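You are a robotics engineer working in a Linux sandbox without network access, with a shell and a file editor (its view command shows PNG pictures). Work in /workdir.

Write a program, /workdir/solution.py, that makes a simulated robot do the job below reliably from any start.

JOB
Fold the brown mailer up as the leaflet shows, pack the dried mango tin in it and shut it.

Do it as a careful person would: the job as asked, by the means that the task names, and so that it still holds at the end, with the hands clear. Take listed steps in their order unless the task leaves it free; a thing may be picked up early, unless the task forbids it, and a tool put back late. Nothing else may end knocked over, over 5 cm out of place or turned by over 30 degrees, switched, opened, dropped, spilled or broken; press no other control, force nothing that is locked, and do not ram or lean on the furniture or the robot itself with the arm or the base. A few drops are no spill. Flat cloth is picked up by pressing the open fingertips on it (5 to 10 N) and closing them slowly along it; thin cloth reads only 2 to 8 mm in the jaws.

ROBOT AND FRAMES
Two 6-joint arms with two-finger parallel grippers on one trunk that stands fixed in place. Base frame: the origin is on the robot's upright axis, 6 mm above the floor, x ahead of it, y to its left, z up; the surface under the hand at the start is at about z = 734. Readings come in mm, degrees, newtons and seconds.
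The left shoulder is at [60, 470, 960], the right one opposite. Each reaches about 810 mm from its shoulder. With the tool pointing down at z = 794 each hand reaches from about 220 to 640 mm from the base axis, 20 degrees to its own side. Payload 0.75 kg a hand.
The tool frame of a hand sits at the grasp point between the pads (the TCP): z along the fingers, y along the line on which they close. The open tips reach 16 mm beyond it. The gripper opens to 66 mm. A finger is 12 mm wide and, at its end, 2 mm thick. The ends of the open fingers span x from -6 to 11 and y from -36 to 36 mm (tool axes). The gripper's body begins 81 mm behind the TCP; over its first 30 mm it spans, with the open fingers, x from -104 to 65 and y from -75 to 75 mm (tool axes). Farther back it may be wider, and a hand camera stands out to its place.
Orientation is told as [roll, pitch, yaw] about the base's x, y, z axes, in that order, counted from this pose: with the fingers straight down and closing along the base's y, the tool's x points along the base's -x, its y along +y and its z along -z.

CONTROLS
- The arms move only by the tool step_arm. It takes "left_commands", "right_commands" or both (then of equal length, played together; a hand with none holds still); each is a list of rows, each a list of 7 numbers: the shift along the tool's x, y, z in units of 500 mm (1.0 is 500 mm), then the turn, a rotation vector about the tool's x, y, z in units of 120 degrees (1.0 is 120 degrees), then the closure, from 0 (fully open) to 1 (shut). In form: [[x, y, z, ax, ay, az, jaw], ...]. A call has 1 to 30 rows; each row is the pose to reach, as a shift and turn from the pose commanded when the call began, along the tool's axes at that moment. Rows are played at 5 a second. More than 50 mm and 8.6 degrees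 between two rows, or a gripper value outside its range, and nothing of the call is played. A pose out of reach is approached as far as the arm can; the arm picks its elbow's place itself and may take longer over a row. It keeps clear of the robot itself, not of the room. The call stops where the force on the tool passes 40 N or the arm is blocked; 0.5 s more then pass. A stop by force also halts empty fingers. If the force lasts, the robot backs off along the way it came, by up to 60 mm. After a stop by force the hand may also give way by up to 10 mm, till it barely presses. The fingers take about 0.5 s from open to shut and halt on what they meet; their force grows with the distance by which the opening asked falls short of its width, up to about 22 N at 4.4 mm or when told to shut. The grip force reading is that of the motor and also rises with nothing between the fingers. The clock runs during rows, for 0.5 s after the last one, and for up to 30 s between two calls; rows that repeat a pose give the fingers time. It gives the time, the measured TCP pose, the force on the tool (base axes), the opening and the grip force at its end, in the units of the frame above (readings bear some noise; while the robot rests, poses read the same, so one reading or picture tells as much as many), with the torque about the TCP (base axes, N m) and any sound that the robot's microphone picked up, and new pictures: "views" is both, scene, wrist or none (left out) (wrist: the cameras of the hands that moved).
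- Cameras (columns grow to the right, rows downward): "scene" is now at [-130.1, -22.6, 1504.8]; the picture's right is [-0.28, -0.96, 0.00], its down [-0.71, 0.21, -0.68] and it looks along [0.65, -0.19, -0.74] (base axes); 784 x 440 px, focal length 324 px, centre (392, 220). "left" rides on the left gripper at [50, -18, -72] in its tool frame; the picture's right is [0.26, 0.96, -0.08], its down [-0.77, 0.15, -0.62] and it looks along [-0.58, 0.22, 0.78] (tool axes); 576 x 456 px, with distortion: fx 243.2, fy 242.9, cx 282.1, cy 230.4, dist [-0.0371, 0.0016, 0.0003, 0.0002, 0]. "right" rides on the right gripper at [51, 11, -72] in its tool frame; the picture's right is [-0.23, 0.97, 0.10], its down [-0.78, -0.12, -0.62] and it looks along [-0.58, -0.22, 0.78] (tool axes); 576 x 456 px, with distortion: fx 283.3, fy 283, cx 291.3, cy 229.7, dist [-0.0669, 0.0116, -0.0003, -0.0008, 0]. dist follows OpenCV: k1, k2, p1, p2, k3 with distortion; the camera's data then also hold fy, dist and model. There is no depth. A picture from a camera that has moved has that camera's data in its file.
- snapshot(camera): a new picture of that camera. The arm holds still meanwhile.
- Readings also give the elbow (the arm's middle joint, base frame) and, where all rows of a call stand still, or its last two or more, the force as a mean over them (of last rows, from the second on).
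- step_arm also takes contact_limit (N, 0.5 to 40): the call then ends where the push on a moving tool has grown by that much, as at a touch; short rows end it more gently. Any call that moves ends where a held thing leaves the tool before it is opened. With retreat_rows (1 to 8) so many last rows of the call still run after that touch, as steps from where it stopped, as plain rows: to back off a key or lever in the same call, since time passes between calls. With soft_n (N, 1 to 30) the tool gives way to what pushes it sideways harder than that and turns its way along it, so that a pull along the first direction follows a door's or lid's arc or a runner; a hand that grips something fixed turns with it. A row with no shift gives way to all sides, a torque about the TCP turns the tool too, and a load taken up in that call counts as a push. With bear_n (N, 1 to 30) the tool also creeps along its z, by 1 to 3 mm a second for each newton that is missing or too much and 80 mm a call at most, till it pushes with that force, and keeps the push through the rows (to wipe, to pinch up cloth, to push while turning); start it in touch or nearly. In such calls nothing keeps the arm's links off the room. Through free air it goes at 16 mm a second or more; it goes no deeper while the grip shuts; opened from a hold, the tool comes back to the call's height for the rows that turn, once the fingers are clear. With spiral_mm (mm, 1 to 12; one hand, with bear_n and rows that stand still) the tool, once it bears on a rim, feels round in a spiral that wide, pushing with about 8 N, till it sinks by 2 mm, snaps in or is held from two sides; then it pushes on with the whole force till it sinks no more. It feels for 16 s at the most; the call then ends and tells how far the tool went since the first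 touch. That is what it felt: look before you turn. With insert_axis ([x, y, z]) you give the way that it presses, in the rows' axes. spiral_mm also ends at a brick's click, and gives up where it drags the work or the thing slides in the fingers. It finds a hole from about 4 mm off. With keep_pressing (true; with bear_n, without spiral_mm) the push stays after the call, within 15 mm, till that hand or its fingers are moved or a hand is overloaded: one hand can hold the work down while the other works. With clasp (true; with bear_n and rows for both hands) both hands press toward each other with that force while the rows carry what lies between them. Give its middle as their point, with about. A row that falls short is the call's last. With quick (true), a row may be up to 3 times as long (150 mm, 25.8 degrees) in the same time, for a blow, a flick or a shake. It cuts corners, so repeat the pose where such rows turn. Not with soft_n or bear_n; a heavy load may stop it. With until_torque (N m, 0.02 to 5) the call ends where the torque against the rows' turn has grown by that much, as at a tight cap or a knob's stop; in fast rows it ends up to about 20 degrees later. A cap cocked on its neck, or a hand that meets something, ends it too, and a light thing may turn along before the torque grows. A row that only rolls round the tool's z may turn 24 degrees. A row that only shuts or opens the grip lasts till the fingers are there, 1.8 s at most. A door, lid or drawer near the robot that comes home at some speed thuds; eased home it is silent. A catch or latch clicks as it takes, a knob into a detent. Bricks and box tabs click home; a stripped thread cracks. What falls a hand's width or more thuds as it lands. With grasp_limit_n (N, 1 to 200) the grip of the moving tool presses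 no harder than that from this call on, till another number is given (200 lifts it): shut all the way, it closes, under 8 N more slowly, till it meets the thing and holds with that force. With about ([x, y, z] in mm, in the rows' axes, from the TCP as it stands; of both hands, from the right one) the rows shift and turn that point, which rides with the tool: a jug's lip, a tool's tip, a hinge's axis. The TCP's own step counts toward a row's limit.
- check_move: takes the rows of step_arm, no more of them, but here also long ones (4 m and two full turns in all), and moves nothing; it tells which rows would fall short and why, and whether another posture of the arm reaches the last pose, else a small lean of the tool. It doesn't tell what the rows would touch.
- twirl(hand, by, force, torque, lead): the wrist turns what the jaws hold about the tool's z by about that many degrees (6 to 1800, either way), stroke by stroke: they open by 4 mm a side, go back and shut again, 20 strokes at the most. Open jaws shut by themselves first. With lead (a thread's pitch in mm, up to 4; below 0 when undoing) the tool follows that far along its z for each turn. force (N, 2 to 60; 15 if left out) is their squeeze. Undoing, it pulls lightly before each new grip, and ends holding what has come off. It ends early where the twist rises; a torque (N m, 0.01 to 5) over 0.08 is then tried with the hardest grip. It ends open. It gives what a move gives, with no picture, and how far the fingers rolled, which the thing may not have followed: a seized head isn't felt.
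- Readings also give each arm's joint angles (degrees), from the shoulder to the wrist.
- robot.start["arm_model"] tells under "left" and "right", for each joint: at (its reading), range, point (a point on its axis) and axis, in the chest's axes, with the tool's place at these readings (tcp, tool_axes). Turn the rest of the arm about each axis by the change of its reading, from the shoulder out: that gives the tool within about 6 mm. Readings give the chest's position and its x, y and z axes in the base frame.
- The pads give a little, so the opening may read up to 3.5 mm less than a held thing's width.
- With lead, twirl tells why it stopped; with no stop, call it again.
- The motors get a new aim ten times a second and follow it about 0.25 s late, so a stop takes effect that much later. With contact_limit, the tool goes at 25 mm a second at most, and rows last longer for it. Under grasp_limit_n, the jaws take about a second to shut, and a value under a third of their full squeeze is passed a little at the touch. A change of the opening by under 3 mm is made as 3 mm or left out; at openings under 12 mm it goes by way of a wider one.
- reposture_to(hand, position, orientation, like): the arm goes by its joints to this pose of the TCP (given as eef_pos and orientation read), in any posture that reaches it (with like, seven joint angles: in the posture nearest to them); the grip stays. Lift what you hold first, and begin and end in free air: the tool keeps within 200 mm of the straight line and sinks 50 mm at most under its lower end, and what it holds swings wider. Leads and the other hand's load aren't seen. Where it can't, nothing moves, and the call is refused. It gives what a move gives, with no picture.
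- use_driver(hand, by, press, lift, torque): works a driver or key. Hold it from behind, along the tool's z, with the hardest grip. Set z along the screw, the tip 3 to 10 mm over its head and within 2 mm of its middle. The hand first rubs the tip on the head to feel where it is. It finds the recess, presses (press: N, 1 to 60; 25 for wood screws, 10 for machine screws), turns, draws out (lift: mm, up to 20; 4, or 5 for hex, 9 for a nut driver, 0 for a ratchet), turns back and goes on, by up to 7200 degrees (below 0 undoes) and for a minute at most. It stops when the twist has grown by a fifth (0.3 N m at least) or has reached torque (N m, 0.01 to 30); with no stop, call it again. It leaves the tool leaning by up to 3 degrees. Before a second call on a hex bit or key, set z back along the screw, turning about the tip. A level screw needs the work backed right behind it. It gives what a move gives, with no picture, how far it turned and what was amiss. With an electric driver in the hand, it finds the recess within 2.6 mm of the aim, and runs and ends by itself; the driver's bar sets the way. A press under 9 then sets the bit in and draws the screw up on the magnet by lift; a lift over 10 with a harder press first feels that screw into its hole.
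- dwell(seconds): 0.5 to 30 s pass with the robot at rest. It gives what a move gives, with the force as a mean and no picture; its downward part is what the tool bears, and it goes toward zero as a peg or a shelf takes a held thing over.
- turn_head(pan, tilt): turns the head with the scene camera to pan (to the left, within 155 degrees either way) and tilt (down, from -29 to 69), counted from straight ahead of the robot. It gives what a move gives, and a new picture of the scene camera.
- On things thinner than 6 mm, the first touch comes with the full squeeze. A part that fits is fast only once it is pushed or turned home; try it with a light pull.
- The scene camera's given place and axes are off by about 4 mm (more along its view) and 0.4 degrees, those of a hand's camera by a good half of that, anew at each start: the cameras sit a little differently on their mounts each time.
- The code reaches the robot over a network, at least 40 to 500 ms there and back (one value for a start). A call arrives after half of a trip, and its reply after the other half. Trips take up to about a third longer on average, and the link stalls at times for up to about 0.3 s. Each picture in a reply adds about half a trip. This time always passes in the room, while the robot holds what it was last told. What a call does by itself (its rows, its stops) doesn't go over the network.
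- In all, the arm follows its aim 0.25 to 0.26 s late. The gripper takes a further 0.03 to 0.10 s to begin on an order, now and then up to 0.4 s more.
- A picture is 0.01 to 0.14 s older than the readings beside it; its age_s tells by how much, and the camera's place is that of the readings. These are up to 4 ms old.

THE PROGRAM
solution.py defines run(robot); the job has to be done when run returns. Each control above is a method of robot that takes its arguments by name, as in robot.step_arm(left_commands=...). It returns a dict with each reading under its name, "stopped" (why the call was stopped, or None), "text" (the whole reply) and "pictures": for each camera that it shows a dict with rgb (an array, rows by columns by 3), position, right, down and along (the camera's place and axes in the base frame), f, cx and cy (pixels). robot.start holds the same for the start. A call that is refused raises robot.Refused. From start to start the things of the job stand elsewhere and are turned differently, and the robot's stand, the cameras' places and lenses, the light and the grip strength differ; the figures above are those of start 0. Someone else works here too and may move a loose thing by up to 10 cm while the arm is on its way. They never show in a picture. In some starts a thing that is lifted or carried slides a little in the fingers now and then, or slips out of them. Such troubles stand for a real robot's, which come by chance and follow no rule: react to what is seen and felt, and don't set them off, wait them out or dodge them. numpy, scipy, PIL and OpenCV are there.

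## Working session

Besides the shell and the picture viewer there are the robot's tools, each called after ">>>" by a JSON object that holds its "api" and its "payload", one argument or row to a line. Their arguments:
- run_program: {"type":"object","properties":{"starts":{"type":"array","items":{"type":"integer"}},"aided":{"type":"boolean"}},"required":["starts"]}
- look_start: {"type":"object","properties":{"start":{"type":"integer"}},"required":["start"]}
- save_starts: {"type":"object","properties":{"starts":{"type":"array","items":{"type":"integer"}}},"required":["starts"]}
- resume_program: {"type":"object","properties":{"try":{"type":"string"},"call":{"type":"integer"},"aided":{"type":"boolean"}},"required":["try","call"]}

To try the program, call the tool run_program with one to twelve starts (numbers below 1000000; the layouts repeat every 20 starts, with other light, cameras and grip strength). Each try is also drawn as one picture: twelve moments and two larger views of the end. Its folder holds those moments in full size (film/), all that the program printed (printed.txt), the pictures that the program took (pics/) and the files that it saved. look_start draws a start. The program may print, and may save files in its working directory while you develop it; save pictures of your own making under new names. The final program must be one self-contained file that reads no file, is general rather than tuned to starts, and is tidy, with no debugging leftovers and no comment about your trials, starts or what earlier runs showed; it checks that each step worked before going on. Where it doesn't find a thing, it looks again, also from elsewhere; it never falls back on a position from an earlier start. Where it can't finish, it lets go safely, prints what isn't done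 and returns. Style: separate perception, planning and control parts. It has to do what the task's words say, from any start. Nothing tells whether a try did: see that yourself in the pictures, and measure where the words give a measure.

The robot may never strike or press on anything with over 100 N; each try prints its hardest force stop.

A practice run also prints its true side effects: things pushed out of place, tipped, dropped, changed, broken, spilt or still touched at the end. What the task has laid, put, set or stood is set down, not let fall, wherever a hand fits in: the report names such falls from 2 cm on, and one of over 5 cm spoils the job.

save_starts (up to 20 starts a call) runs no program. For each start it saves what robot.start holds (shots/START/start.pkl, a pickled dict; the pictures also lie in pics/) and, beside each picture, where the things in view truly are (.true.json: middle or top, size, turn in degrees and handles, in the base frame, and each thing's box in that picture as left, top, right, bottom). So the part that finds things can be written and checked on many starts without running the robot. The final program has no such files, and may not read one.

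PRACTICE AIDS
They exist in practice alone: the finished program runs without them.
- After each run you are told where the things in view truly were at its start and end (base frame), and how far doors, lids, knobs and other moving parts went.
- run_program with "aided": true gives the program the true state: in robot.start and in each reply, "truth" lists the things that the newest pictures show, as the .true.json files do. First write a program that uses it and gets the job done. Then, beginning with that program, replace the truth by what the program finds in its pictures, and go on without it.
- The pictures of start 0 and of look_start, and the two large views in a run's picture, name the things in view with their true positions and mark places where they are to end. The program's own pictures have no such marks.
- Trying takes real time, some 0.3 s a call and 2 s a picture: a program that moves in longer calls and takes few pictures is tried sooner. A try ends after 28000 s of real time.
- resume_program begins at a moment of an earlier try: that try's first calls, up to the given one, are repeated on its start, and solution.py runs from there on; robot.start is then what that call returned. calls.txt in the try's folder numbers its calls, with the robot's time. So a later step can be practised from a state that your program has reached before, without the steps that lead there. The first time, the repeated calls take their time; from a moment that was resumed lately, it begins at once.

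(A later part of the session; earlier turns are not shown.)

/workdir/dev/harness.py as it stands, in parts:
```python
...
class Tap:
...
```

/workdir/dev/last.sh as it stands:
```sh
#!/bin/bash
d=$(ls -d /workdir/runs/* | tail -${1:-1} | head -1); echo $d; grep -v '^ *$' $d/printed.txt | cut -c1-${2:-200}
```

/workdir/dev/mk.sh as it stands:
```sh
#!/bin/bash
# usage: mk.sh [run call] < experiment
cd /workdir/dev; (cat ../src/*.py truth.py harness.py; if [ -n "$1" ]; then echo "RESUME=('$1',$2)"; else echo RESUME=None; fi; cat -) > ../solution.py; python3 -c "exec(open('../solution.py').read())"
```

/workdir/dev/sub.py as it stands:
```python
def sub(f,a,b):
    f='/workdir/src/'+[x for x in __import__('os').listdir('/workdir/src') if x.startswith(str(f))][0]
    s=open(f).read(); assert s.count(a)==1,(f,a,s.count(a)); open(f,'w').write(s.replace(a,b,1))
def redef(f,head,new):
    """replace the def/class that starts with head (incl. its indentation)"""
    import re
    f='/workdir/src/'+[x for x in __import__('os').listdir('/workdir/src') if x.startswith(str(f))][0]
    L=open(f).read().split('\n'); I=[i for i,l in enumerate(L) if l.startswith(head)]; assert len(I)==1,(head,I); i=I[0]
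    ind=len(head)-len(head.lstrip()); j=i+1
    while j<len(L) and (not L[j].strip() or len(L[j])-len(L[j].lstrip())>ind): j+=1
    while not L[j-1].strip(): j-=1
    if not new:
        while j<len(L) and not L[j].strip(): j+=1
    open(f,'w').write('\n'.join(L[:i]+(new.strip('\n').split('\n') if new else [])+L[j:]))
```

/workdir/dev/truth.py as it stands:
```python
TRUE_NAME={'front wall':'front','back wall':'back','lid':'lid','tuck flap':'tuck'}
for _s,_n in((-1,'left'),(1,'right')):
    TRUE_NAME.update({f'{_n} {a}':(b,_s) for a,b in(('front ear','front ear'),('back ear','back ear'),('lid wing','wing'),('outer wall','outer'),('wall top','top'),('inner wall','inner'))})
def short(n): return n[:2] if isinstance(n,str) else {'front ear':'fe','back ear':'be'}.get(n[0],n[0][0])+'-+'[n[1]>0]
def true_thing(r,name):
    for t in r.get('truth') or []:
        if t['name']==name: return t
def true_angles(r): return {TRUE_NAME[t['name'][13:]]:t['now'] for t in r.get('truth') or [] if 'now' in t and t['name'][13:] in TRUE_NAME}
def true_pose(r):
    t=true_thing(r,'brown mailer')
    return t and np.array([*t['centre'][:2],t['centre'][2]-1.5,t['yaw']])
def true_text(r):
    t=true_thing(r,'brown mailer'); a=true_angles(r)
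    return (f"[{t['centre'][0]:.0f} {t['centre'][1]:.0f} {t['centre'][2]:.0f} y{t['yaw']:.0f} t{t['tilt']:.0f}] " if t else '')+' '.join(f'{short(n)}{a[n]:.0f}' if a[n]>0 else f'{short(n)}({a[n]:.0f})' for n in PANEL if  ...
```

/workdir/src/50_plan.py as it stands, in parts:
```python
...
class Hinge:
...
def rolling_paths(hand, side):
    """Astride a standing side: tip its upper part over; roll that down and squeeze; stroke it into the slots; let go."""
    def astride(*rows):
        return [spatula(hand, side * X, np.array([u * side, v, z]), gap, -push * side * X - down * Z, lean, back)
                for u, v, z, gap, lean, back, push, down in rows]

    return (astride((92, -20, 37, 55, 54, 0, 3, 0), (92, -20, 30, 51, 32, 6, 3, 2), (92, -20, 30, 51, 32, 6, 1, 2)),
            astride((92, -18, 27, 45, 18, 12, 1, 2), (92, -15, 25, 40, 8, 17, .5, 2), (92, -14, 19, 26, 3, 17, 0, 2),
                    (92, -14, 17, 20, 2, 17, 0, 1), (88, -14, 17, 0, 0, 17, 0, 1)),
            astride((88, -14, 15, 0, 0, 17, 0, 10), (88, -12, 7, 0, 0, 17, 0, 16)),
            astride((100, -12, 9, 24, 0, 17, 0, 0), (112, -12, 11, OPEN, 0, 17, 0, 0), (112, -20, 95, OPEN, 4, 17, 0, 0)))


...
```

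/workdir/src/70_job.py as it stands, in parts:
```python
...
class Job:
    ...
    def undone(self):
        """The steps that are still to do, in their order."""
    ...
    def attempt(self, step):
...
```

```bash
cd /workdir && cat src/60_control.py src/47_eyes.py; cat dev/harness.py; cat dev/steps.sh
```

```text
# ======================================================================================
# Control
# ======================================================================================
JOINT_STIFFNESS = np.array([60, 275, 275, 78, 110, 10.4]) * 1000 * RAD
JOINT_SAG = np.array([0, -.38, .15, .15, -.2, 0])
JOINT_FRICTION = np.array([.08, .85, .33, .2, .2, .2])
ROWS_PER_CALL = 30


def tool_axes(orientation):
    return Rotation.from_euler('xyz', orientation, degrees=True).as_matrix() * [-1, 1, -1]


def read_joints(reply, hand):
    return np.delete(np.array(reply[hand + '_joint angles'], float), 2)


def blend(a, b, share):
    return Pose(a.p + (b.p - a.p) * share, turn(turn_between(a.R, b.R) * share) @ a.R,
                a.gap + (b.gap - a.gap) * share, a.push + (b.push - a.push) * share)


class Drive:
    """Turns the wanted joint angles of one soft arm into the rows that bring it there."""

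    def __init__(self, hand, reply):
        self.hand, self.gap = hand, float(reply[hand + '_width'])
        self.anchor(reply)

    def anchor(self, reply):
        self.q, self.push = read_joints(reply, self.hand), np.zeros(3)
        self.sense = self.load = np.zeros(6)
        self.sent = np.array(reply[self.hand + '_eef_pos'], float), tool_axes(reply[self.hand + '_orientation'])

    def realign(self, reply):
        """In free air the arm rests where it is wanted; if not, the robot holds another aim than the one sent."""
        q = read_joints(reply, self.hand)
        wanted, found = Chain(self.hand, self.q), Chain(self.hand, q)
        astray = norm(found.tip - wanted.tip) > 9 or norm(turn_between(wanted.R, found.R)) > 2.5
        if astray:
            aim = Chain(self.hand, q + JOINT_SAG + JOINT_FRICTION * self.sense)
            self.q, self.sent = q, (aim.tcp, aim.R)
        return astray

    def rows(self, steps):
        """Each joint is told to go farther by its sag, its friction and its share of the push."""
        (p, R), rows = self.sent, []
        for q, self.gap, self.push in steps:
            load = Chain(self.hand, q).levers @ self.push / JOINT_STIFFNESS
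            self.sense = np.clip(self.sense + (q + load - self.q - self.load) / .06, -1, 1)
            self.q, self.load = q, load
            aim = Chain(self.hand, q + JOINT_SAG + JOINT_FRICTION * self.sense + load)
            self.sent = aim.tcp, aim.R
            rows.append(np.r_[(aim.tcp - p) @ R / 500, turn_between(R, aim.R) @ R / 120,
                              np.clip(1 - self.gap / OPEN, 0, 1)].tolist())
        return rows


class Arms:
    """Moves the true fingertips, as the belief places them."""

    def __init__(self, robot, belief):
        self.robot, self.belief, self.reply = robot, belief, robot.start
        self.drives = {hand: Drive(hand, robot.start) for hand in HANDS}
        self.clicks = 0

    def aim(self, hand):
        drive = self.drives[hand]
        return Pose(*self.belief.true_pose(hand, drive.q), drive.gap, drive.push)

    def actual(self, hand):
        return Pose(*self.belief.true_pose(hand, read_joints(self.reply, hand)), self.reply[hand + '_width'])

    def joints(self, hand, pose, near=None):
        """The joint readings at which the hand truly has this pose."""
        p, R = pose.p, pose.R
        for _ in range(3):
            q, spare = solve_joints(hand, p, R)
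            if near is not None:
                q = min(q, flipped_wrist(q), key=lambda option: abs(option - near).sum())
            error = self.belief.arm_error(hand, q)
            p, R = pose.p - error[:3], turn(-error[3:]) @ pose.R
        if spare < 0:
            raise Setback(f'out of reach of the {hand} arm')
        return q

    def move(self, paths, stride=30, twist=7, **options):
        """Go through poses on straight lines, the hands in step; stride and twist are per row."""
        poses = {hand: self.aim(hand) for hand in paths}
        joints = {hand: self.drives[hand].q for hand in paths}
        steps = {hand: [] for hand in paths}
        for k in range(max(map(len, paths.values()))):
            legs = {hand: (poses[hand], path[min(k, len(path) - 1)]) for hand, path in paths.items()}
            count = 1 + int(max(max(norm(b.p - a.p) / stride, norm(turn_between(a.R, b.R)) / twist,
                                    norm(b.push - a.push) / 4, abs(b.gap - a.gap) / 20)
                                for a, b in legs.values()))
            for (hand, (a, b)), i in product(legs.items(), range(count)):
                poses[hand] = pose = blend(a, b, (i + 1) / count)
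                joints[hand] = self.joints(hand, pose, joints[hand])
                steps[hand].append((joints[hand], pose.gap, pose.push))
        self.play(steps, **options)

    def swing(self, routes, retries=2):
        """Go through free air by the joints; a route lists joint angles with openings."""
        steps = {hand: [] for hand in routes}
        for hand, route in routes.items():
            q, gap = self.drives[hand].q, self.drives[hand].gap
            for goal, goal_gap in route:
                links = [Chain(hand, q + (goal - q) * share) for share in np.linspace(0, 1, 9)]
                count = 1 + int(8 * max(max(norm(b.tcp - a.tcp) / 32, norm(turn_between(a.R, b.R)) / 6.5,
                                            abs(goal - q).max() / 120) for a, b in zip(links, links[1:])))
                steps[hand] += [(q + (goal - q) * share, gap + (goal_gap - gap) * share, np.zeros(3))
                                for share in np.arange(1, count + 1) / count]
                q, gap = goal, goal_gap
        self.play(steps)
        astray = {hand: route[-1:] for hand, route in routes.items() if self.drives[hand].realign(self.reply)}
        if astray and not retries:
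            raise Setback('an arm does not arrive')
        if astray:
            self.swing(astray, retries - 1)

    def bears(self, hand):
        """Whether something holds the fingertips up from where the motors would take them."""
        drive = self.drives[hand]
        return Chain(hand, read_joints(self.reply, hand)).tip[2] - Chain(hand, drive.q + drive.load).tip[2] > 2.5

    def land(self, poses):
        """Lower the fingertips till they bear on what lies at these poses, and learn their height from it."""
        depths = dict.fromkeys(poses, 4)
        while max(depths.values()) < 20:
            self.move({hand: [shifted(pose, -depths[hand] * Z)] for hand, pose in poses.items()}, stride=9)
            floating = [hand for hand in poses if not self.bears(hand)]
            if not floating:
                for hand, pose in poses.items():
                    if self.actual(hand).p[2] > pose.p[2] + 10:
                        raise Setback(f'the {hand} hand came down on something')
                for hand, height in [(hand, pose.p[2] - self.belief.x[2]) for hand, pose in poses.items()]:
                    self.belief.touch(hand, read_joints(self.reply, hand), height)
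                return
            depths.update({hand: depths[hand] + 3 for hand in floating})
        raise Setback('the fingers found nothing to bear on')

    def pictures(self):
        self.play({hand: [(drive.q, drive.gap, drive.push)] for hand, drive in self.drives.items()}, views='both')
        return self.reply

    def play(self, steps, pause=0, **options):
        """Send the steps in as few calls as may be, and carry on where a call ends early for a harmless reason."""
        length = max(map(len, steps.values())) + pause
        steps = {hand: rows + rows[-1:] * (length - len(rows)) for hand, rows in steps.items()}
        first = 0
        while first < length:
            for hand, rows in steps.items():
                options[hand + '_commands'] = copy(self.drives[hand]).rows(rows[first:first + ROWS_PER_CALL])
            self.reply = self.robot.step_arm(**options)
            self.clicks += str(self.reply.get('heard')).count('click')
            reason = self.reply['stopped']
            short = re.search(r'out of reach.*?row (\d+).*?(?:short by ([\d.]+) mm|$)', self.reply['text'], re.M)
            last = re.search(r'row (\d+)', reason) if reason else short
            played = int(last.group(1)) if last else ROWS_PER_CALL
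            for hand, rows in steps.items():
                self.drives[hand].rows(rows[first:first + played])
            wanted = {hand: (drive.q, drive.gap, drive.push) for hand, drive in self.drives.items()}
            for hand in HANDS if reason else ():
                self.drives[hand].anchor(self.reply)
            first += played
            if reason and 'left the tool' in reason:
                self.play({hand: [(self.drives[hand].q * (1 - share) + q * share, gap, push * share) for share in (.25, .5, .75, 1)]
                           for hand, (q, gap, push) in wanted.items()})
            elif reason or short and float(short.group(2) or 99) > 4:
                raise Setback(f'the move was {reason or "out of reach"}')


class Eyes:
    """Keeps the belief up to date from the pictures of all three cameras."""

    def __init__(self, belief):
        self.belief = belief

    def views(self, reply):
        for hand in HANDS:
            self.belief.arrive(hand, read_joints(reply, hand))
        return [View(name, reply, self.belief) for name in ('scene',) + HANDS]

    def survey(self, reply):
        """Find the flat blank, the table, the leaflet and the tin with nothing known before."""
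        belief, views = self.belief, self.views(reply)
        x, y, yaw = find_blank(views[0], TABLE_HEIGHT)
        creases = np.zeros(N_MAILER - 4)
        belief.reset(belief.part['mailer'], np.r_[x, y, TABLE_HEIGHT, yaw, creases], np.r_[12, 10, 14, 3, creases + .3])
        for chosen in (views[:1], views):
            fit = Fit(belief, chosen, {})
            fit.refine()
            if fit.quality < .45:
                raise Setback('the flat mailer is not to be seen')
            fit.commit(belief)
        belief.site = Site(views, belief.mailer)
        belief.tin = find_tin(views, belief.x[2], belief.site.free)

    def explain(self, views, outcome, share, reach):
        """Fit the mailer on the guess that this share of the outcome came about and it slid no farther than reach."""
        belief = self.belief.twin()
        belief.loosen(reach / 2, reach / 6)
        fit = Fit(belief, views, {name: share * angle + (1 - share) * belief.x[crease(name)] for name, angle in outcome.items()})
        if reach:
            step = np.sqrt(reach * .3)
            fit.slide(np.arange(-reach, reach + 1, step), np.arange(-reach, reach + 1, 1.5 * step) / 3, step * .6)
        fit.refine((.6, .35, .2, .1, 0, 0) if reach else (1, .6, .35, .2, .1, 0, 0))
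        changes = [fit.scan(name) for name in outcome if name[0] != 'top' and fit.quality > .35]
        return fit, not any(changes)

    def track(self, reply, outcome):
        """Find the mailer again and measure the creases that were to be bent to the angles in outcome."""
        views, fits = self.views(reply), []
        for reach in (0, 30, 120):
            for share in (1, 0, .5) if outcome else (1,):
                fit, steady = self.explain(views, outcome, share, reach)
                fits.append((fit.score(fit.arrange()) + 8 * (share == 1), fit))
                if steady and fit.quality > .78:
                    break
            fit = max(fits, key=lambda entry: entry[0])[1]
            if fit.quality > .65:
                break
        if fit.quality < .5:
            raise Setback('the mailer is not where it should be')
        fit.commit(self.belief)
        return fit


# ---------------- development harness (not part of the final program)
import pickle,os,sys,traceback,time
from copy import deepcopy
class Tap:
    verbose=False
    def __init__(s,robot,n=0): s._r=robot; s.start=robot.start; s.Refused=robot.Refused; s.n=n; s.log={}; s.keep(robot.start); s.job=None
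    def keep(s,r): s.last=r; s.log[s.n]={**{k:v for k,v in r.items() if k not in('pictures','arm_model')},'v2':1,'pics':list(r.get('pictures') or [])}
    def snap(s):
        j=s.job
        if j:
            b=dict(j.belief.__dict__); b['P']=b['P'].copy(); b['x']=b['x'].copy(); b['last_tip']=dict(b['last_tip']); b['site']=b['site'] and b['site'].__dict__
            s.log[s.n]['state']=(b,{h:deepcopy(d.__dict__) for h,d in j.arms.drives.items()},{k:(('M',v.state) if isinstance(v,Mailer) else ('V',deepcopy(v))) for k,v in j.__dict__.items() if k not in('robot','belief','arms','eyes','plan') and not callable(v)})
    def __getattr__(s,name):
        def f(**k):
            s.snap(); quiet=k.get('views')
            if Tap.verbose>=2 and name=='step_arm' and not quiet: k['views']='scene' if Tap.verbose==2 else 'both'
            r=getattr(s._r,name)(**k); s.n+=1; s.keep(r); s.log[s.n]['call']=(name,k)
            for l in r['text'].split('\n'):
                if any(w in l for w in('sound','heard','leant','out of reach','stopped','click')): print('   !',s.n,l[:170])
            if Tap.verbose and name=='step_arm' and not quiet:
                j=s.job; m=j.mailer
                def one(h):
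                    p,R=j.belief.true_pose(h,read_joints(r,h)); w=r[h+'_width']; I=lambda v:','.join(str(int(round(x))) for x in v)
                    e=(p-j.belief.true_pose(h,s.aims[h])[0])@m.axes if h in s.__dict__.get('aims',{}) else 0*p
                    return f"{h[0]}({I(m.local(p+SIDE[h]*R[:,1]*w/2))})e({I(e)})w{w:.0f} F({I(np.array(r[h+'_wrist_force'])@m.axes)})"
                note(*[one(h) for h in HANDS if h+'_commands' in k ])
            return r
        return f
TAP=None
_rows=Drive.rows
def _rw(self,steps):
    if TAP and len(steps): TAP.__dict__.setdefault('aims',{})[self.hand]=steps[-1][0]
    return _rows(self,steps)
Drive.rows=_rw
def note(*a):
    print(f"#{TAP.n} {TAP.last['time']:.0f}s",*a,'|',true_text(TAP.last))
def belief_text(m): return f"[{m.origin[0]:.0f} {m.origin[1]:.0f} {m.origin[2]+1.5:.0f} y{wrap(m.yaw):.0f}] "+' '.join(f'{short(n)}{m[n]:.0f}' if m[n]>0 else f'{short(n)}({m[n]:.0f})' for n in list(PANEL)[1:] if abs(m[n])>2)
_track=Eyes.track
def _tr(self,*a,**k):
    try: f=_track(self,*a,**k)
    except Setback as e: note('LOOK FAILED',e); raise
    note(f'look q{f.quality:.2f}',belief_text(self.belief.mailer)); return f
Eyes.track=_tr
_att=Job.attempt
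def _at(self,step):
    print(f'STEP #{TAP.n} {TAP.last["time"]:.0f}s {step.name}'); _att(self,step)
    m=self.mailer; a=true_angles(TAP.last)
    print('  =>',true_text(TAP.last) if a else belief_text(m),'WRONG '*any(abs(m[n]-a[n])>9 for n in a)+' '.join(f'{short(n)}{m[n]:.0f}' for n in a if abs(m[n]-a[n])>9))
Job.attempt=_at
def restore(j,log,n):
    b,_,o=log[n]['state']; d=log[n-(0 if 'v2' in log[n] else 1)]['state'][1]; j.belief.__dict__.update(deepcopy(b))
    if b['site']: j.belief.site=Site.__new__(Site); j.belief.site.__dict__.update(b['site'])
    for h in HANDS:
        j.arms.drives[h].__dict__.update(d[h])
        if log[n]['stopped'] and 'v2' not in log[n]: j.arms.drives[h].anchor(log[n])
    for k,(t,v) in o.items(): setattr(j,k,Mailer(v) if t=='M' else v)
def run(robot):
    global TAP
    np.set_printoptions(suppress=True,precision=1,linewidth=200)
    TAP=Tap(robot,RESUME[1] if RESUME else 0)
    try:
        j=TAP.job=Job(TAP)
        if RESUME: restore(j,pickle.load(open(f'/workdir/runs/{RESUME[0]}/log.pkl','rb')),RESUME[1])
        main(j)
    except Exception: print(''.join(l+'\n' for l in traceback.format_exc().split('\n')[4:] if '^^' not in l))
    TAP.snap(); pickle.dump(TAP.log,open('log.pkl','wb')); print(' '*2500)
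#!/bin/bash
# steps.sh k : step summary of the last k runs
for d in $(ls -d /workdir/runs/* | tail -${1:-1}); do echo "== $(basename $d)"; grep -v '^ *$' $d/printed.txt | grep -v ' look q' | grep -v 'left the tool' | grep -v '^ *! .*\(stopped\|out of reach\)' | sed 's,(the readings.*,,' | awk '/^STEP/{sub("STEP ","");printf "%s%s",nl,$0;nl="\n";next}{gsub(/ +/," ");sub(/Trying to [^:]*:/," FAIL");printf "%s",substr($0,1,150)}END{print ""}' | sed 's/ the / /g' | tail -${2:-99}; done
```

```bash
cd /workdir && python3 - <<'E'
exec(open('/workdir/dev/sub.py').read())
sub('50',"""(92, -15, 25, 40, 8, 17, .5, 2), (92, -14, 19, 26, 3, 17, 0, 2),
                    (92, -14, 17, 20, 2, 17, 0, 1), (88, -14, 17, 0, 0, 17, 0, 1)),
            astride((88, -14, 15, 0, 0, 17, 0, 10), (88, -12, 7, 0, 0, 17, 0, 16)),""",
"""(92, -15, 21, 42, 8, 17, .5, 2), (92, -14, 13, 34, 3, 17, 0, 2),
                    (92, -14, 12, 20, 2, 17, 0, 1), (88, -14, 12, 0, 0, 17, 0, 1)),
            astride((88, -14, 11, 0, 0, 17, 0, 10), (88, -12, 6, 0, 0, 17, 0, 16)),""")
E
dev/mk.sh 071_start5 150 <<'E'
def main(j):
    Tap.verbose=1
    for _ in range(6):
        s=next(j.undone())
        if 'wing' in s.name: break
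        j.attempt(s)
E
```

```text
(no output)
```

>>> {"api": "resume_program", "payload": {
  "try": "071_start5",
  "call": 150,
  "aided": true
}}

```text
start 5: the program ran to its end; ended at 777 s after 65 calls; force stops 0; side effects: none; picture: runs/085_start5/film.png
truly, at the start (base frame, mm): brown mailer middle [377.0, 143.0, 748.0], turned -20.0 degrees; dried mango tin middle [458.0, -100.0, 763.0], turned -47.0 degrees; brown mailer inside top [378.0, 147.0, 749.0], turned -20.0 degrees; brown mailer lid middle [432.0, 298.0, 748.0], turned to -0.0 degrees (shut 90.0, open 0.0); brown mailer tuck flap middle [458.0, 371.0, 748.0], turned to -0.0 degrees (shut 90.0, open 0.0); brown mailer left lid wing middle [340.0, 332.0, 748.0], turned to 0.0 degrees (shut 90.0, open 0.0); brown mailer back wall middle [405.0, 221.0, 748.0], turned to -0.0 degrees (shut 90.0, open 0.0); brown mailer right lid wing middle [526.0, 266.0, 748.0], turned to 0.0 degrees (shut 90.0, open 0.0); brown mailer left back ear middle [299.0, 257.0, 748.0], turned to 0.0 degrees (shut 90.0, open 0.0); brown mailer right back ear middle [510.0, 182.0, 748.0], turned to 0.0 degrees (shut 90.0, open 0.0); brown mailer left outer wall middle [266.0, 182.0, 748.0], turned to -0.0 degrees (shut 90.0, open 0.0); brown mailer right outer wall middle [488.0, 103.0, 748.0], turned to -0.0 degrees (shut 90.0, open 0.0); brown mailer left wall top middle [238.0, 192.0, 748.0], turned to -0.0 degrees (shut 90.0, open 0.0); brown mailer front wall middle [349.0, 65.0, 748.0], turned to 0.0 degrees (shut 90.0, open 0.0); brown mailer right wall top middle [516.0, 93.0, 748.0], turned to 0.0 degrees (shut 90.0, open 0.0); brown mailer left inner wall middle [211.0, 202.0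, 748.0], turned to -0.0 degrees (shut 90.0, open 0.0)
truly, at the end (base frame, mm): brown mailer middle [377.0, -4.0, 748.0], turned -91.0 degrees; dried mango tin middle [552.0, -303.0, 763.0], turned -6.0 degrees; brown mailer inside top [381.0, -4.0, 749.0], turned -91.0 degrees; brown mailer right lid wing middle [443.0, -104.0, 856.0], turned to 0.3 degrees (shut 90.0, open 0.0); brown mailer left lid wing middle [446.0, 93.0, 856.0], turned to -0.1 degrees (shut 90.0, open 0.0); brown mailer left wall top middle [379.0, 83.0, 801.0], turned to 91.3 degrees (shut 90.0, open 0.0); brown mailer right wall top middle [376.0, -92.0, 801.0], turned to 92.8 degrees (shut 90.0, open 0.0); brown mailer left outer wall middle [379.0, 87.0, 775.0], turned to 89.5 degrees (shut 90.0, open 0.0); brown mailer left front ear middle [347.0, 84.0, 773.0], turned to 89.5 degrees (shut 90.0, open 0.0); brown mailer right outer wall middle [376.0, -95.0, 775.0], turned to 89.5 degrees (shut 90.0, open 0.0); brown mailer right front ear middle [344.0, -92.0, 773.0], turned to 89.5 degrees (shut 90.0, open 0.0); brown mailer left inner wall middle [378.0, 79.0, 775.0], turned to 88.0 degrees (shut 90.0, open 0.0); brown mailer right inner wall middle [376.0, -88.0, 775.0], turned to 86.5 degrees (shut 90.0, open 0.0); brown mailer left back ear middle [411.0, 83.0, 774.0], turned to 89.5 degrees (shut 90.0, open 0.0); brown mailer right back ear middle [408.0, -92.0, 774.0], turned to 89.5 degrees (shut 90.0, open 0.0); brown mailer tuck flap middle [437.0, -5.0, 924.0], turned to 58.9 degrees (shut 90.0, open 0.0)
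truly, parts that move: brown mailer lid turns from 90 (shut) to 0 (open) degrees: -0 at the start, -14.4 to -0 on the way, -9.6 at the end; brown mailer tuck flap turns from 90 (shut) to 0 (open) degrees: -0 at the start, -0 to 58.9 on the way, 58.9 at the end; brown mailer left lid wing turns from 90 (shut) to 0 (open) degrees: 0 at the start, -0.1 to 0.2 on the way, -0.1 at the end; brown mailer back wall turns from 90 (shut) to 0 (open) degrees: -0 at the start, -0 to 92.5 on the way, 89.3 at the end; brown mailer right lid wing turns from 90 (shut) to 0 (open) degrees: 0 at the start, 0 to 0.3 on the way, 0.3 at the end; brown mailer left back ear turns from 90 (shut) to 0 (open) degrees: 0 at the start, 0 to 90 on the way, 89.5 at the end; brown mailer right back ear turns from 90 (shut) to 0 (open) degrees: 0 at the start, 0 to 101.4 on the way, 89.5 at the end; brown mailer left outer wall turns from 90 (shut) to 0 (open) degrees: -0 at the start, -0 to 90.5 on the way, 89.5 at the end
```

```bash
cd /workdir && dev/last.sh 1 230
```

```text
/workdir/runs/085_start5
STEP #150 476s roll the left side over
#151 482s l(-227,-19,17)e(-1,1,0)w7 F(-1,-4,2) r(105,31,81)e(-1,-1,0)w36 F(-1,0,2) | [366 -11 748 y-89 t0] fr89 ba71 li(-9) tu49 o-17 fe+89 be+87
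#152 483s look q0.91 [367 -9 747 y-88] fr89 ba71 li(-9) tu49 fe-86 be-90 o-16 fe+91 be+90 | [366 -11 748 y-89 t0] fr89 ba71 li(-9) tu49 o-17 fe+89 be+87
#153 489s r(88,22,20)e(0,-3,-3)w2 F(0,-1,14) | [369 -11 748 y-90 t0] fr89 ba91 li(-14) fe-90 o-17 fe+89 be+89
#154 490s look q0.88 [370 -8 747 y-90] fr89 ba88 li(-10) tu49 fe-86 be-90 o-16 i-2 fe+91 be+90 | [369 -11 748 y-90 t0] fr89 ba92 li(-14) fe-90 o-17 fe+89 be+89
#155 498s l(-95,-23,70)e(0,-3,-1)w7 F(-5,-5,2) r(88,20,19)e(0,-4,-4)w2 F(-1,1,4) | [364 -14 748 y-87 t0] ba92 fe-89 be-89 o-87 t-5 i-4 fe+89 be+92
#156 502s l(-93,-17,32)e(-1,3,2)w52 F(0,0,8) r(89,20,19)e(0,-4,-4)w2 F(-4,1,9) | [350 -26 748 y-77 t0] ba92 fe-90 be-90 o-90 t-67 i-20 fe+89 be+101
#157 504s r(86,22,22)e(-3,-3,1)w2 F(0,-1,-5) | [350 -24 749 y-77 t0] ba89 fe-90 be-89 o-89 t-82 i-17 fe+89 be+101
#158 508s l(-91,-1,23)e(7,14,12)w20 F(-4,0,10) r(83,20,23)e(-5,-6,1)w2 F(-2,-1,-6) | [358 -12 749 y-84 t1] ba88 fe-89 be-89 o-89 t-97 i-63 fe+89 be+94
#159 512s r(143,24,83)e(-2,-2,3)w36 F(-6,3,-3) | [358 -12 749 y-85 t1] ba88 fe-89 be-89 o-89 t-96 i-65 fe+89 be+87
Trying to roll the left side over: the side wall does not close round its ears.
#160 515s l(-119,-16,83)e(-2,2,-1)w66 F(5,4,-4) | [352 -10 748 y-90 t0] li(-9) fe-89 be-87 o-51 t-55 i-35 fe+89 be+87
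#161 517s r(158,1,144)e(0,-1,2)w66 F(0,1,-4) | [352 -10 748 y-90 t0] fr89 ba79 li(-9) tu49 fe-89 be-87 o-51 t-55 i-35 fe+89 be+87
#162 522s l(-201,7,175)e(0,1,2)w66 F(5,5,-2) r(196,6,177)e(0,0,4)w66 F(-4,4,-1) | [352 -10 748 y-90 t0] tu49 fe-89 be-87 o-51 t-55 i-35 fe+89 be+87
#163 523s look q0.91 [352 -8 747 y-89] fr90 ba79 li(-10) tu49 fe-89 be-90 o-50 t-47 i-46 fe+90 be+90 | [352 -10 748 y-90 t0] tu49 fe-89 be-87 o-51 t-55 i-35 fe+89 be+87
  => [352 -10 748 y-90 t0] tu49 fe-89 be-87 o-51 t-55 i-35 fe+89 be+87 WRONG i-46
STEP #163 523s roll the left side over
#164 558s l(-157,-17,39)e(-1,3,0)w66 F(0,2,2) r(104,25,77)e(-1,-3,-1)w36 F(-2,0,2) | [352 -10 748 y-90 t0] ba79 li(-9) fe-89 be-87 o-51 t-55 i-35 fe+89 be+87
#165 559s look q0.90 [353 -8 747 y-89] fr90 ba79 li(-10) tu49 fe-89 be-90 o-50 t-47 i-46 fe+90 be+90 | [352 -10 748 y-90 t0] ba79 li(-9) fe-89 o-51 t-55 i-35 fe+89 be+87
#166 565s r(89,22,19)e(1,-2,-4)w2 F(-3,1,14) | [356 -11 748 y-91 t0] fr89 ba91 fe-89 o-51 t-55 i-35 fe+89 be+89
#167 566s look q0.88 [357 -8 747 y-91] fr90 ba89 li(-10) tu49 fe-89 be-90 o-50 t-47 i-45 fe+90 be+90 | [356 -11 748 y-91 t0] fr89 ba91 fe-89 o-51 t-55 i-35 fe+89 be+89
#168 571s l(-97,-22,39)e(2,-2,2)w66 F(-5,-3,2) r(88,20,18)e(0,-2,-5)w2 F(2,1,5) | [356 -11 748 y-91 t0] fr89 ba92 fe-89 o-83 t-55 i-35 fe+89 be+89
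#169 574s l(-95,-19,27)e(-2,1,-3)w52 F(-2,1,3) r(89,20,19)e(1,-2,-4)w2 F(-1,0,11) | [355 -11 748 y-91 t0] fr89 ba92 fe-90 o-86 t-60 i-44 fe+89 be+88
#170 576s r(89,22,21)e(1,-1,0)w2 F(1,0,-6) | [356 -12 748 y-90 t0] fr89 ba89 fe-89 o-80 t-68 i-45 fe+89 be+89
#171 581s l(-93,-13,11)e(-1,1,-1)w9 F(-4,-2,2) r(87,22,22)e(0,-2,1)w2 F(-2,0,-3) | [358 -9 749 y-92 t0] fr89 ba89 fe-90 o-90 t-73 i-108 fe+89 be+88
   ! 172 heard: click, click
#172 583s l(-94,-13,7)e(-1,-1,1)w9 F(-3,-5,25) | [358 -9 749 y-92 t1] fr89 ba89 fe-90 o-90 t-80 i-100 fe+89 be+87
#173 584s l(-94,-13,6)e(-2,-2,0)w9 F(-4,-5,25) | [358 -9 749 y-92 t1] fr89 ba89 fe-90 o-90 t-81 i-99 fe+89 be+87
#174 588s r(143,24,82)e(-1,-1,3)w36 F(-6,3,-1) | [358 -9 748 y-92 t0] fr89 ba89 fe-90 o-90 t-83 i-98 fe+89 be+87
#175 592s l(-112,-20,95)e(0,0,0)w66 F(6,4,-2) | [362 -5 748 y-94 t0] fr89 li(-10) fe-90 o-90 t-83 i-96 fe+89 be+87
#176 596s l(-200,3,176)e(0,0,3)w66 F(3,5,-1) r(195,8,177)e(-1,0,4)w64 F(-4,5,-1) | [362 -5 748 y-94 t0] li(-10) tu49 fe-90 o-90 t-83 i-96 fe+89 be+87
#177 598s look q0.88 [363 -2 747 y-94] fr90 ba89 li(-10) tu49 fe-110 be-82 o-90 t-88 i-93 fe+87 be+88 | [362 -5 748 y-94 t0] tu49 fe-90 be-90 o-90 t-83 i-96 fe+89 be+87
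  => [362 -5 748 y-94 t0] tu49 fe-90 be-90 o-90 t-83 i-96 fe+89 be+87 WRONG fe-110
STEP #177 598s press the left side home
#178 632s l(-83,1,76)e(-3,1,-4)w0 F(-3,-3,3) | [362 -5 748 y-94 t0] fr89 ba89 li(-10) tu49 fe-90 be-90 o-90 t-83 i-96 fe+89 be+87
#179 632s look q0.89 [363 -3 747 y-94] fr90 ba89 li(-10) tu49 fe-110 be-82 o-90 t-88 i-93 fe+87 be+88 | [362 -5 748 y-94 t0] fr89 ba89 li(-10) tu49 fe-90 be-90 o-90 t-83 i-96 fe+89 be+87
#180 638s l(-83,0,56)e(-3,0,1)w0 F(-4,-6,33) | [363 -4 748 y-95 t0] fr89 ba89 li(-10) tu49 fe-90 be-90 o-90 t-94 i-86 fe+89 be+87
#181 640s l(-81,1,82)e(-1,1,2)w0 F(1,0,-4) | [363 -5 748 y-95 t0] fr89 ba89 li(-10) tu49 fe-90 be-90 o-90 t-93 i-86 fe+89 be+87
#182 644s l(-199,-8,176)e(0,1,3)w66 F(3,5,-1) r(197,19,172)e(0,0,0)w64 F(3,-4,0) | [363 -5 748 y-95 t0] tu49 fe-90 be-90 o-90 t-93 i-86 fe+89 be+87
#183 645s look q0.88 [364 -2 747 y-94] fr90 ba89 li(-10) tu49 fe-90 be-90 o-89 t-90 i-90 fe+86 be+88 | [363 -5 748 y-95 t0] tu49 fe-90 be-90 o-90 t-93 i-86 fe+89 be+87
  => [363 -5 748 y-95 t0] tu49 fe-90 be-90 o-90 t-93 i-86 fe+89 be+87 
STEP #183 645s get the right side off the table
#184 649s r(219,-31,15)e(-3,-1,0)w64 F(0,0,2) | [363 -5 748 y-95 t0] fr89 fe-90 be-90 o-90 t-93 i-86 fe+89 be+87
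#185 652s l(-47,-38,78)e(-2,-1,-3)w40 F(-6,-5,0) | [363 -5 748 y-95 t0] fr89 ba89 li(-10) fe-90 be-90 o-90 t-93 i-86 fe+89
#186 653s look q0.82 [364 -2 747 y-94] fr90 ba89 li(-10) tu49 fe-90 be-90 o-89 t-90 i-90 fe+86 be+89 | [363 -5 748 y-95 t0] fr89 ba89 li(-10) fe-90 be-90 o-90 t-93 i-86 fe+89
#187 657s l(-46,-54,33)e(-1,1,-3)w2 F(1,1,2) | [364 -5 748 y-95 t0] fr89 ba89 li(-9) fe-90 be-90 o-90 t-93 i-86 fe+89 be+87
#188 658s l(-46,-54,48)e(-1,2,-2)w2 F(7,5,-3) r(220,-31,6)e(-2,-1,1)w64 F(1,-3,4) | [364 -6 766 y-94 t3] fr89 ba89 li(-9) fe-90 be-90 o-90 t-93 i-86 fe+89 be+87
#189 660s r(184,-31,7)e(-2,-1,2)w64 F(1,-3,3) | [364 -6 765 y-95 t3] fr89 ba89 li(-9) fe-90 be-90 o-90 t-93 i-86 fe+89 be+87
#190 662s l(-50,-56,32)e(-5,0,-3)w2 F(-2,0,23) r(180,-30,27)e(-2,0,4)w64 F(0,1,-6) | [363 0 748 y-94 t0] fr90 ba89 fe-90 be-90 o-90 t-93 i-86 fe+89 be+87 o+13 t+6 i+5
#191 668s l(-50,-55,32)e(-5,1,-3)w2 F(-1,0,22) r(202,-30,78)e(-3,-1,4)w64 F(-3,4,-4) | [363 -1 748 y-94 t0] fr90 ba89 li(-9) fe-90 be-90 o-90 t-93 i-86 fe+89 o+18
#192 670s l(-48,-34,34)e(-3,3,-1)w40 F(1,1,-3) | [365 -2 748 y-94 t0] fr90 ba89 li(-9) fe-90 be-90 o-90 t-93 i-86 fe+89 o+18
#193 672s l(-49,-34,77)e(-4,2,-3)w40 F(1,0,-3) | [365 -2 748 y-94 t0] fr90 ba89 li(-9) fe-90 be-90 o-90 t-93 i-86 fe+89 o+18
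#194 675s l(-199,-9,175)e(-1,0,3)w66 F(3,5,-2) r(198,20,176)e(1,0,3)w64 F(0,0,-4) | [365 -2 748 y-94 t0] tu49 fe-90 be-90 o-90 t-93 i-86 fe+89 be+87 o+18
#195 676s look q0.88 [366 1 747 y-94] fr90 ba89 li(-10) tu49 fe-90 be-90 o-89 t-90 i-90 fe+85 be+87 o+18 | [365 -2 748 y-94 t0] tu49 fe-90 be-90 o-90 t-93 i-86 fe+89 be+87 o+18
  => [365 -2 748 y-94 t0] tu49 fe-90 be-90 o-90 t-93 i-86 fe+89 be+87 o+18 
STEP #195 676s roll the right side over
#196 685s l(-110,24,70)e(-5,0,-3)w36 F(-6,-3,1) r(224,-22,17)e(-2,-2,1)w8 F(2,-3,3) | [365 -2 748 y-94 t0] fr90 ba89 li(-9) tu49 fe-90 be-90 o-90 t-93 i-86 o+18
#197 686s look q0.86 [365 0 747 y-94] fr90 ba89 li(-10) tu49 fe-90 be-90 o-89 t-89 i-90 fe+84 be+87 o+18 | [365 -2 748 y-94 t0] fr90 ba89 li(-9) tu49 be-90 o-90 t-93 i-86 fe+89 o+18
#198 693s l(-94,25,20)e(-2,1,-3)w8 F(-1,-1,16) | [365 1 751 y-94 t3] fr90 ba89 li(-13) be-90 o-90 t-93 i-88 fe+89 be+87 o+18
#199 694s look q0.77 [367 4 747 y-94] fr90 ba88 li(-9) tu49 fe-90 be-90 o-89 t-89 i-90 fe+85 be+87 o+18 | [365 1 750 y-94 t2] fr90 ba89 li(-14) fe-90 be-90 o-90 t-93 i-88 fe+89 o+18
#200 703s l(-90,22,17)e(-3,0,-5)w8 F(-2,-2,12) r(93,-22,73)e(-2,-2,2)w8 F(5,-3,3) | [365 0 748 y-94 t0] ba88 fe-90 be-90 o-90 t-93 i-88 fe+90 be+90 o+90 t+6 i+5
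#201 707s l(-90,22,17)e(-2,0,-5)w8 F(1,0,14) r(93,-20,30)e(2,0,-1)w50 F(2,1,4) | [365 1 748 y-94 t0] fr90 ba88 fe-90 be-90 o-90 t-93 i-88 fe+90 be+90 o+90 t+81 i+12
#202 708s l(-90,23,17)e(-2,1,-2)w8 F(1,1,-4) | [366 0 748 y-94 t0] fr90 ba88 fe-90 be-90 o-90 t-93 i-88 fe+90 be+90 o+90 t+82 i+11
#203 713s l(-93,27,18)e(-5,5,-1)w8 F(3,3,-6) r(89,-12,16)e(-3,2,4)w8 F(6,-3,7) | [371 3 748 y-94 t0] fr90 ba88 fe-90 be-90 o-90 t-93 i-88 fe+90 be+90 o+90 t+74 i+106
   ! 204 heard: click, click
#204 715s r(90,-14,5)e(-3,-2,-1)w9 F(-2,0,16) | [371 2 748 y-94 t0] fr90 ba88 fe-90 be-90 o-90 t-93 i-88 fe+90 be+90 o+90 t+80 i+100
#205 717s r(90,-14,5)e(-2,-2,-1)w9 F(0,1,16) | [370 2 748 y-94 t0] fr90 ba88 fe-90 be-90 o-90 t-93 i-88 fe+90 be+90 o+90 t+80 i+100
#206 720s l(-142,21,78)e(-1,1,1)w36 F(6,4,-3) | [370 2 748 y-94 t0] fr90 ba89 fe-90 be-90 o-90 t-91 i-88 fe+90 be+90 o+90 t+80 i+100
#207 725s r(112,-21,96)e(0,-1,1)w66 F(-4,2,-4) | [377 -3 748 y-91 t0] fr90 fe-90 be-90 o-90 t-91 i-88 fe+90 be+90 o+90 t+80 i+99
#208 729s l(-197,-8,175)e(0,0,2)w66 F(3,6,-1) r(198,19,176)e(-1,0,3)w66 F(-3,4,-1) | [377 -3 748 y-91 t0] tu59 fe-90 be-90 o-90 t-91 i-88 fe+90 be+90 o+90 t+80 i+99
#209 730s look q0.87 [378 -1 747 y-91] fr91 ba89 li(-8) tu57 fe-90 be-90 o-89 t-90 i-90 fe+84 be+84 o+90 t+90 i+96 | [377 -3 748 y-91 t0] tu59 fe-90 be-90 o-90 t-91 i-88 fe+90 be+90 o+90 t+80 i+99
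  => [377 -3 748 y-91 t0] tu59 fe-90 be-90 o-90 t-91 i-88 fe+90 be+90 o+90 t+80 i+99 WRONG t+90
STEP #209 730s press the right side home
#210 764s r(80,0,81)e(0,0,1)w0 F(4,-1,3) | [377 -3 748 y-91 t0] fr90 ba89 li(-10) tu59 t-91 i-88 fe+90 be+90 o+90 t+80 i+99
#211 765s look q0.85 [378 -1 747 y-91] fr91 ba89 li(-8) tu57 fe-90 be-90 o-89 t-90 i-90 fe+84 be+84 o+90 t+90 i+97 | [377 -3 748 y-91 t0] fr90 ba89 li(-10) tu59 t-91 i-88 fe+90 be+90 o+90 t+80 i+99
#212 770s r(82,-2,56)e(2,-2,1)w0 F(7,-7,32) | [377 -4 748 y-91 t0] fr90 ba89 li(-10) tu59 t-91 i-88 fe+90 be+90 o+90 t+94 i+86
#213 772s r(79,1,83)e(-1,1,3)w0 F(0,1,-4) | [377 -4 748 y-91 t0] fr90 ba89 li(-10) tu59 t-91 i-88 fe+90 be+90 o+90 t+93 i+86
#214 776s l(-199,1,170)e(0,-3,-2)w66 F(-2,-5,-1) r(196,8,175)e(-2,0,3)w66 F(-1,1,-3) | [377 -4 748 y-91 t0] li(-10) tu59 be-90 o-90 t-91 i-88 fe+90 be+90 o+90 t+93 i+86
#215 777s look q0.91 [378 -2 747 y-91] fr90 ba89 li(-10) tu59 fe-90 be-90 o-90 t-90 i-90 fe+90 be+90 o+89 t+90 i+90 | [377 -4 748 y-91 t0] tu59 fe-90 be-90 o-90 t-91 i-88 fe+90 be+90 o+90 t+93 i+86
  => [377 -4 748 y-91 t0] tu59 fe-90 be-90 o-90 t-91 i-88 fe+90 be+90 o+90 t+93 i+86 
```

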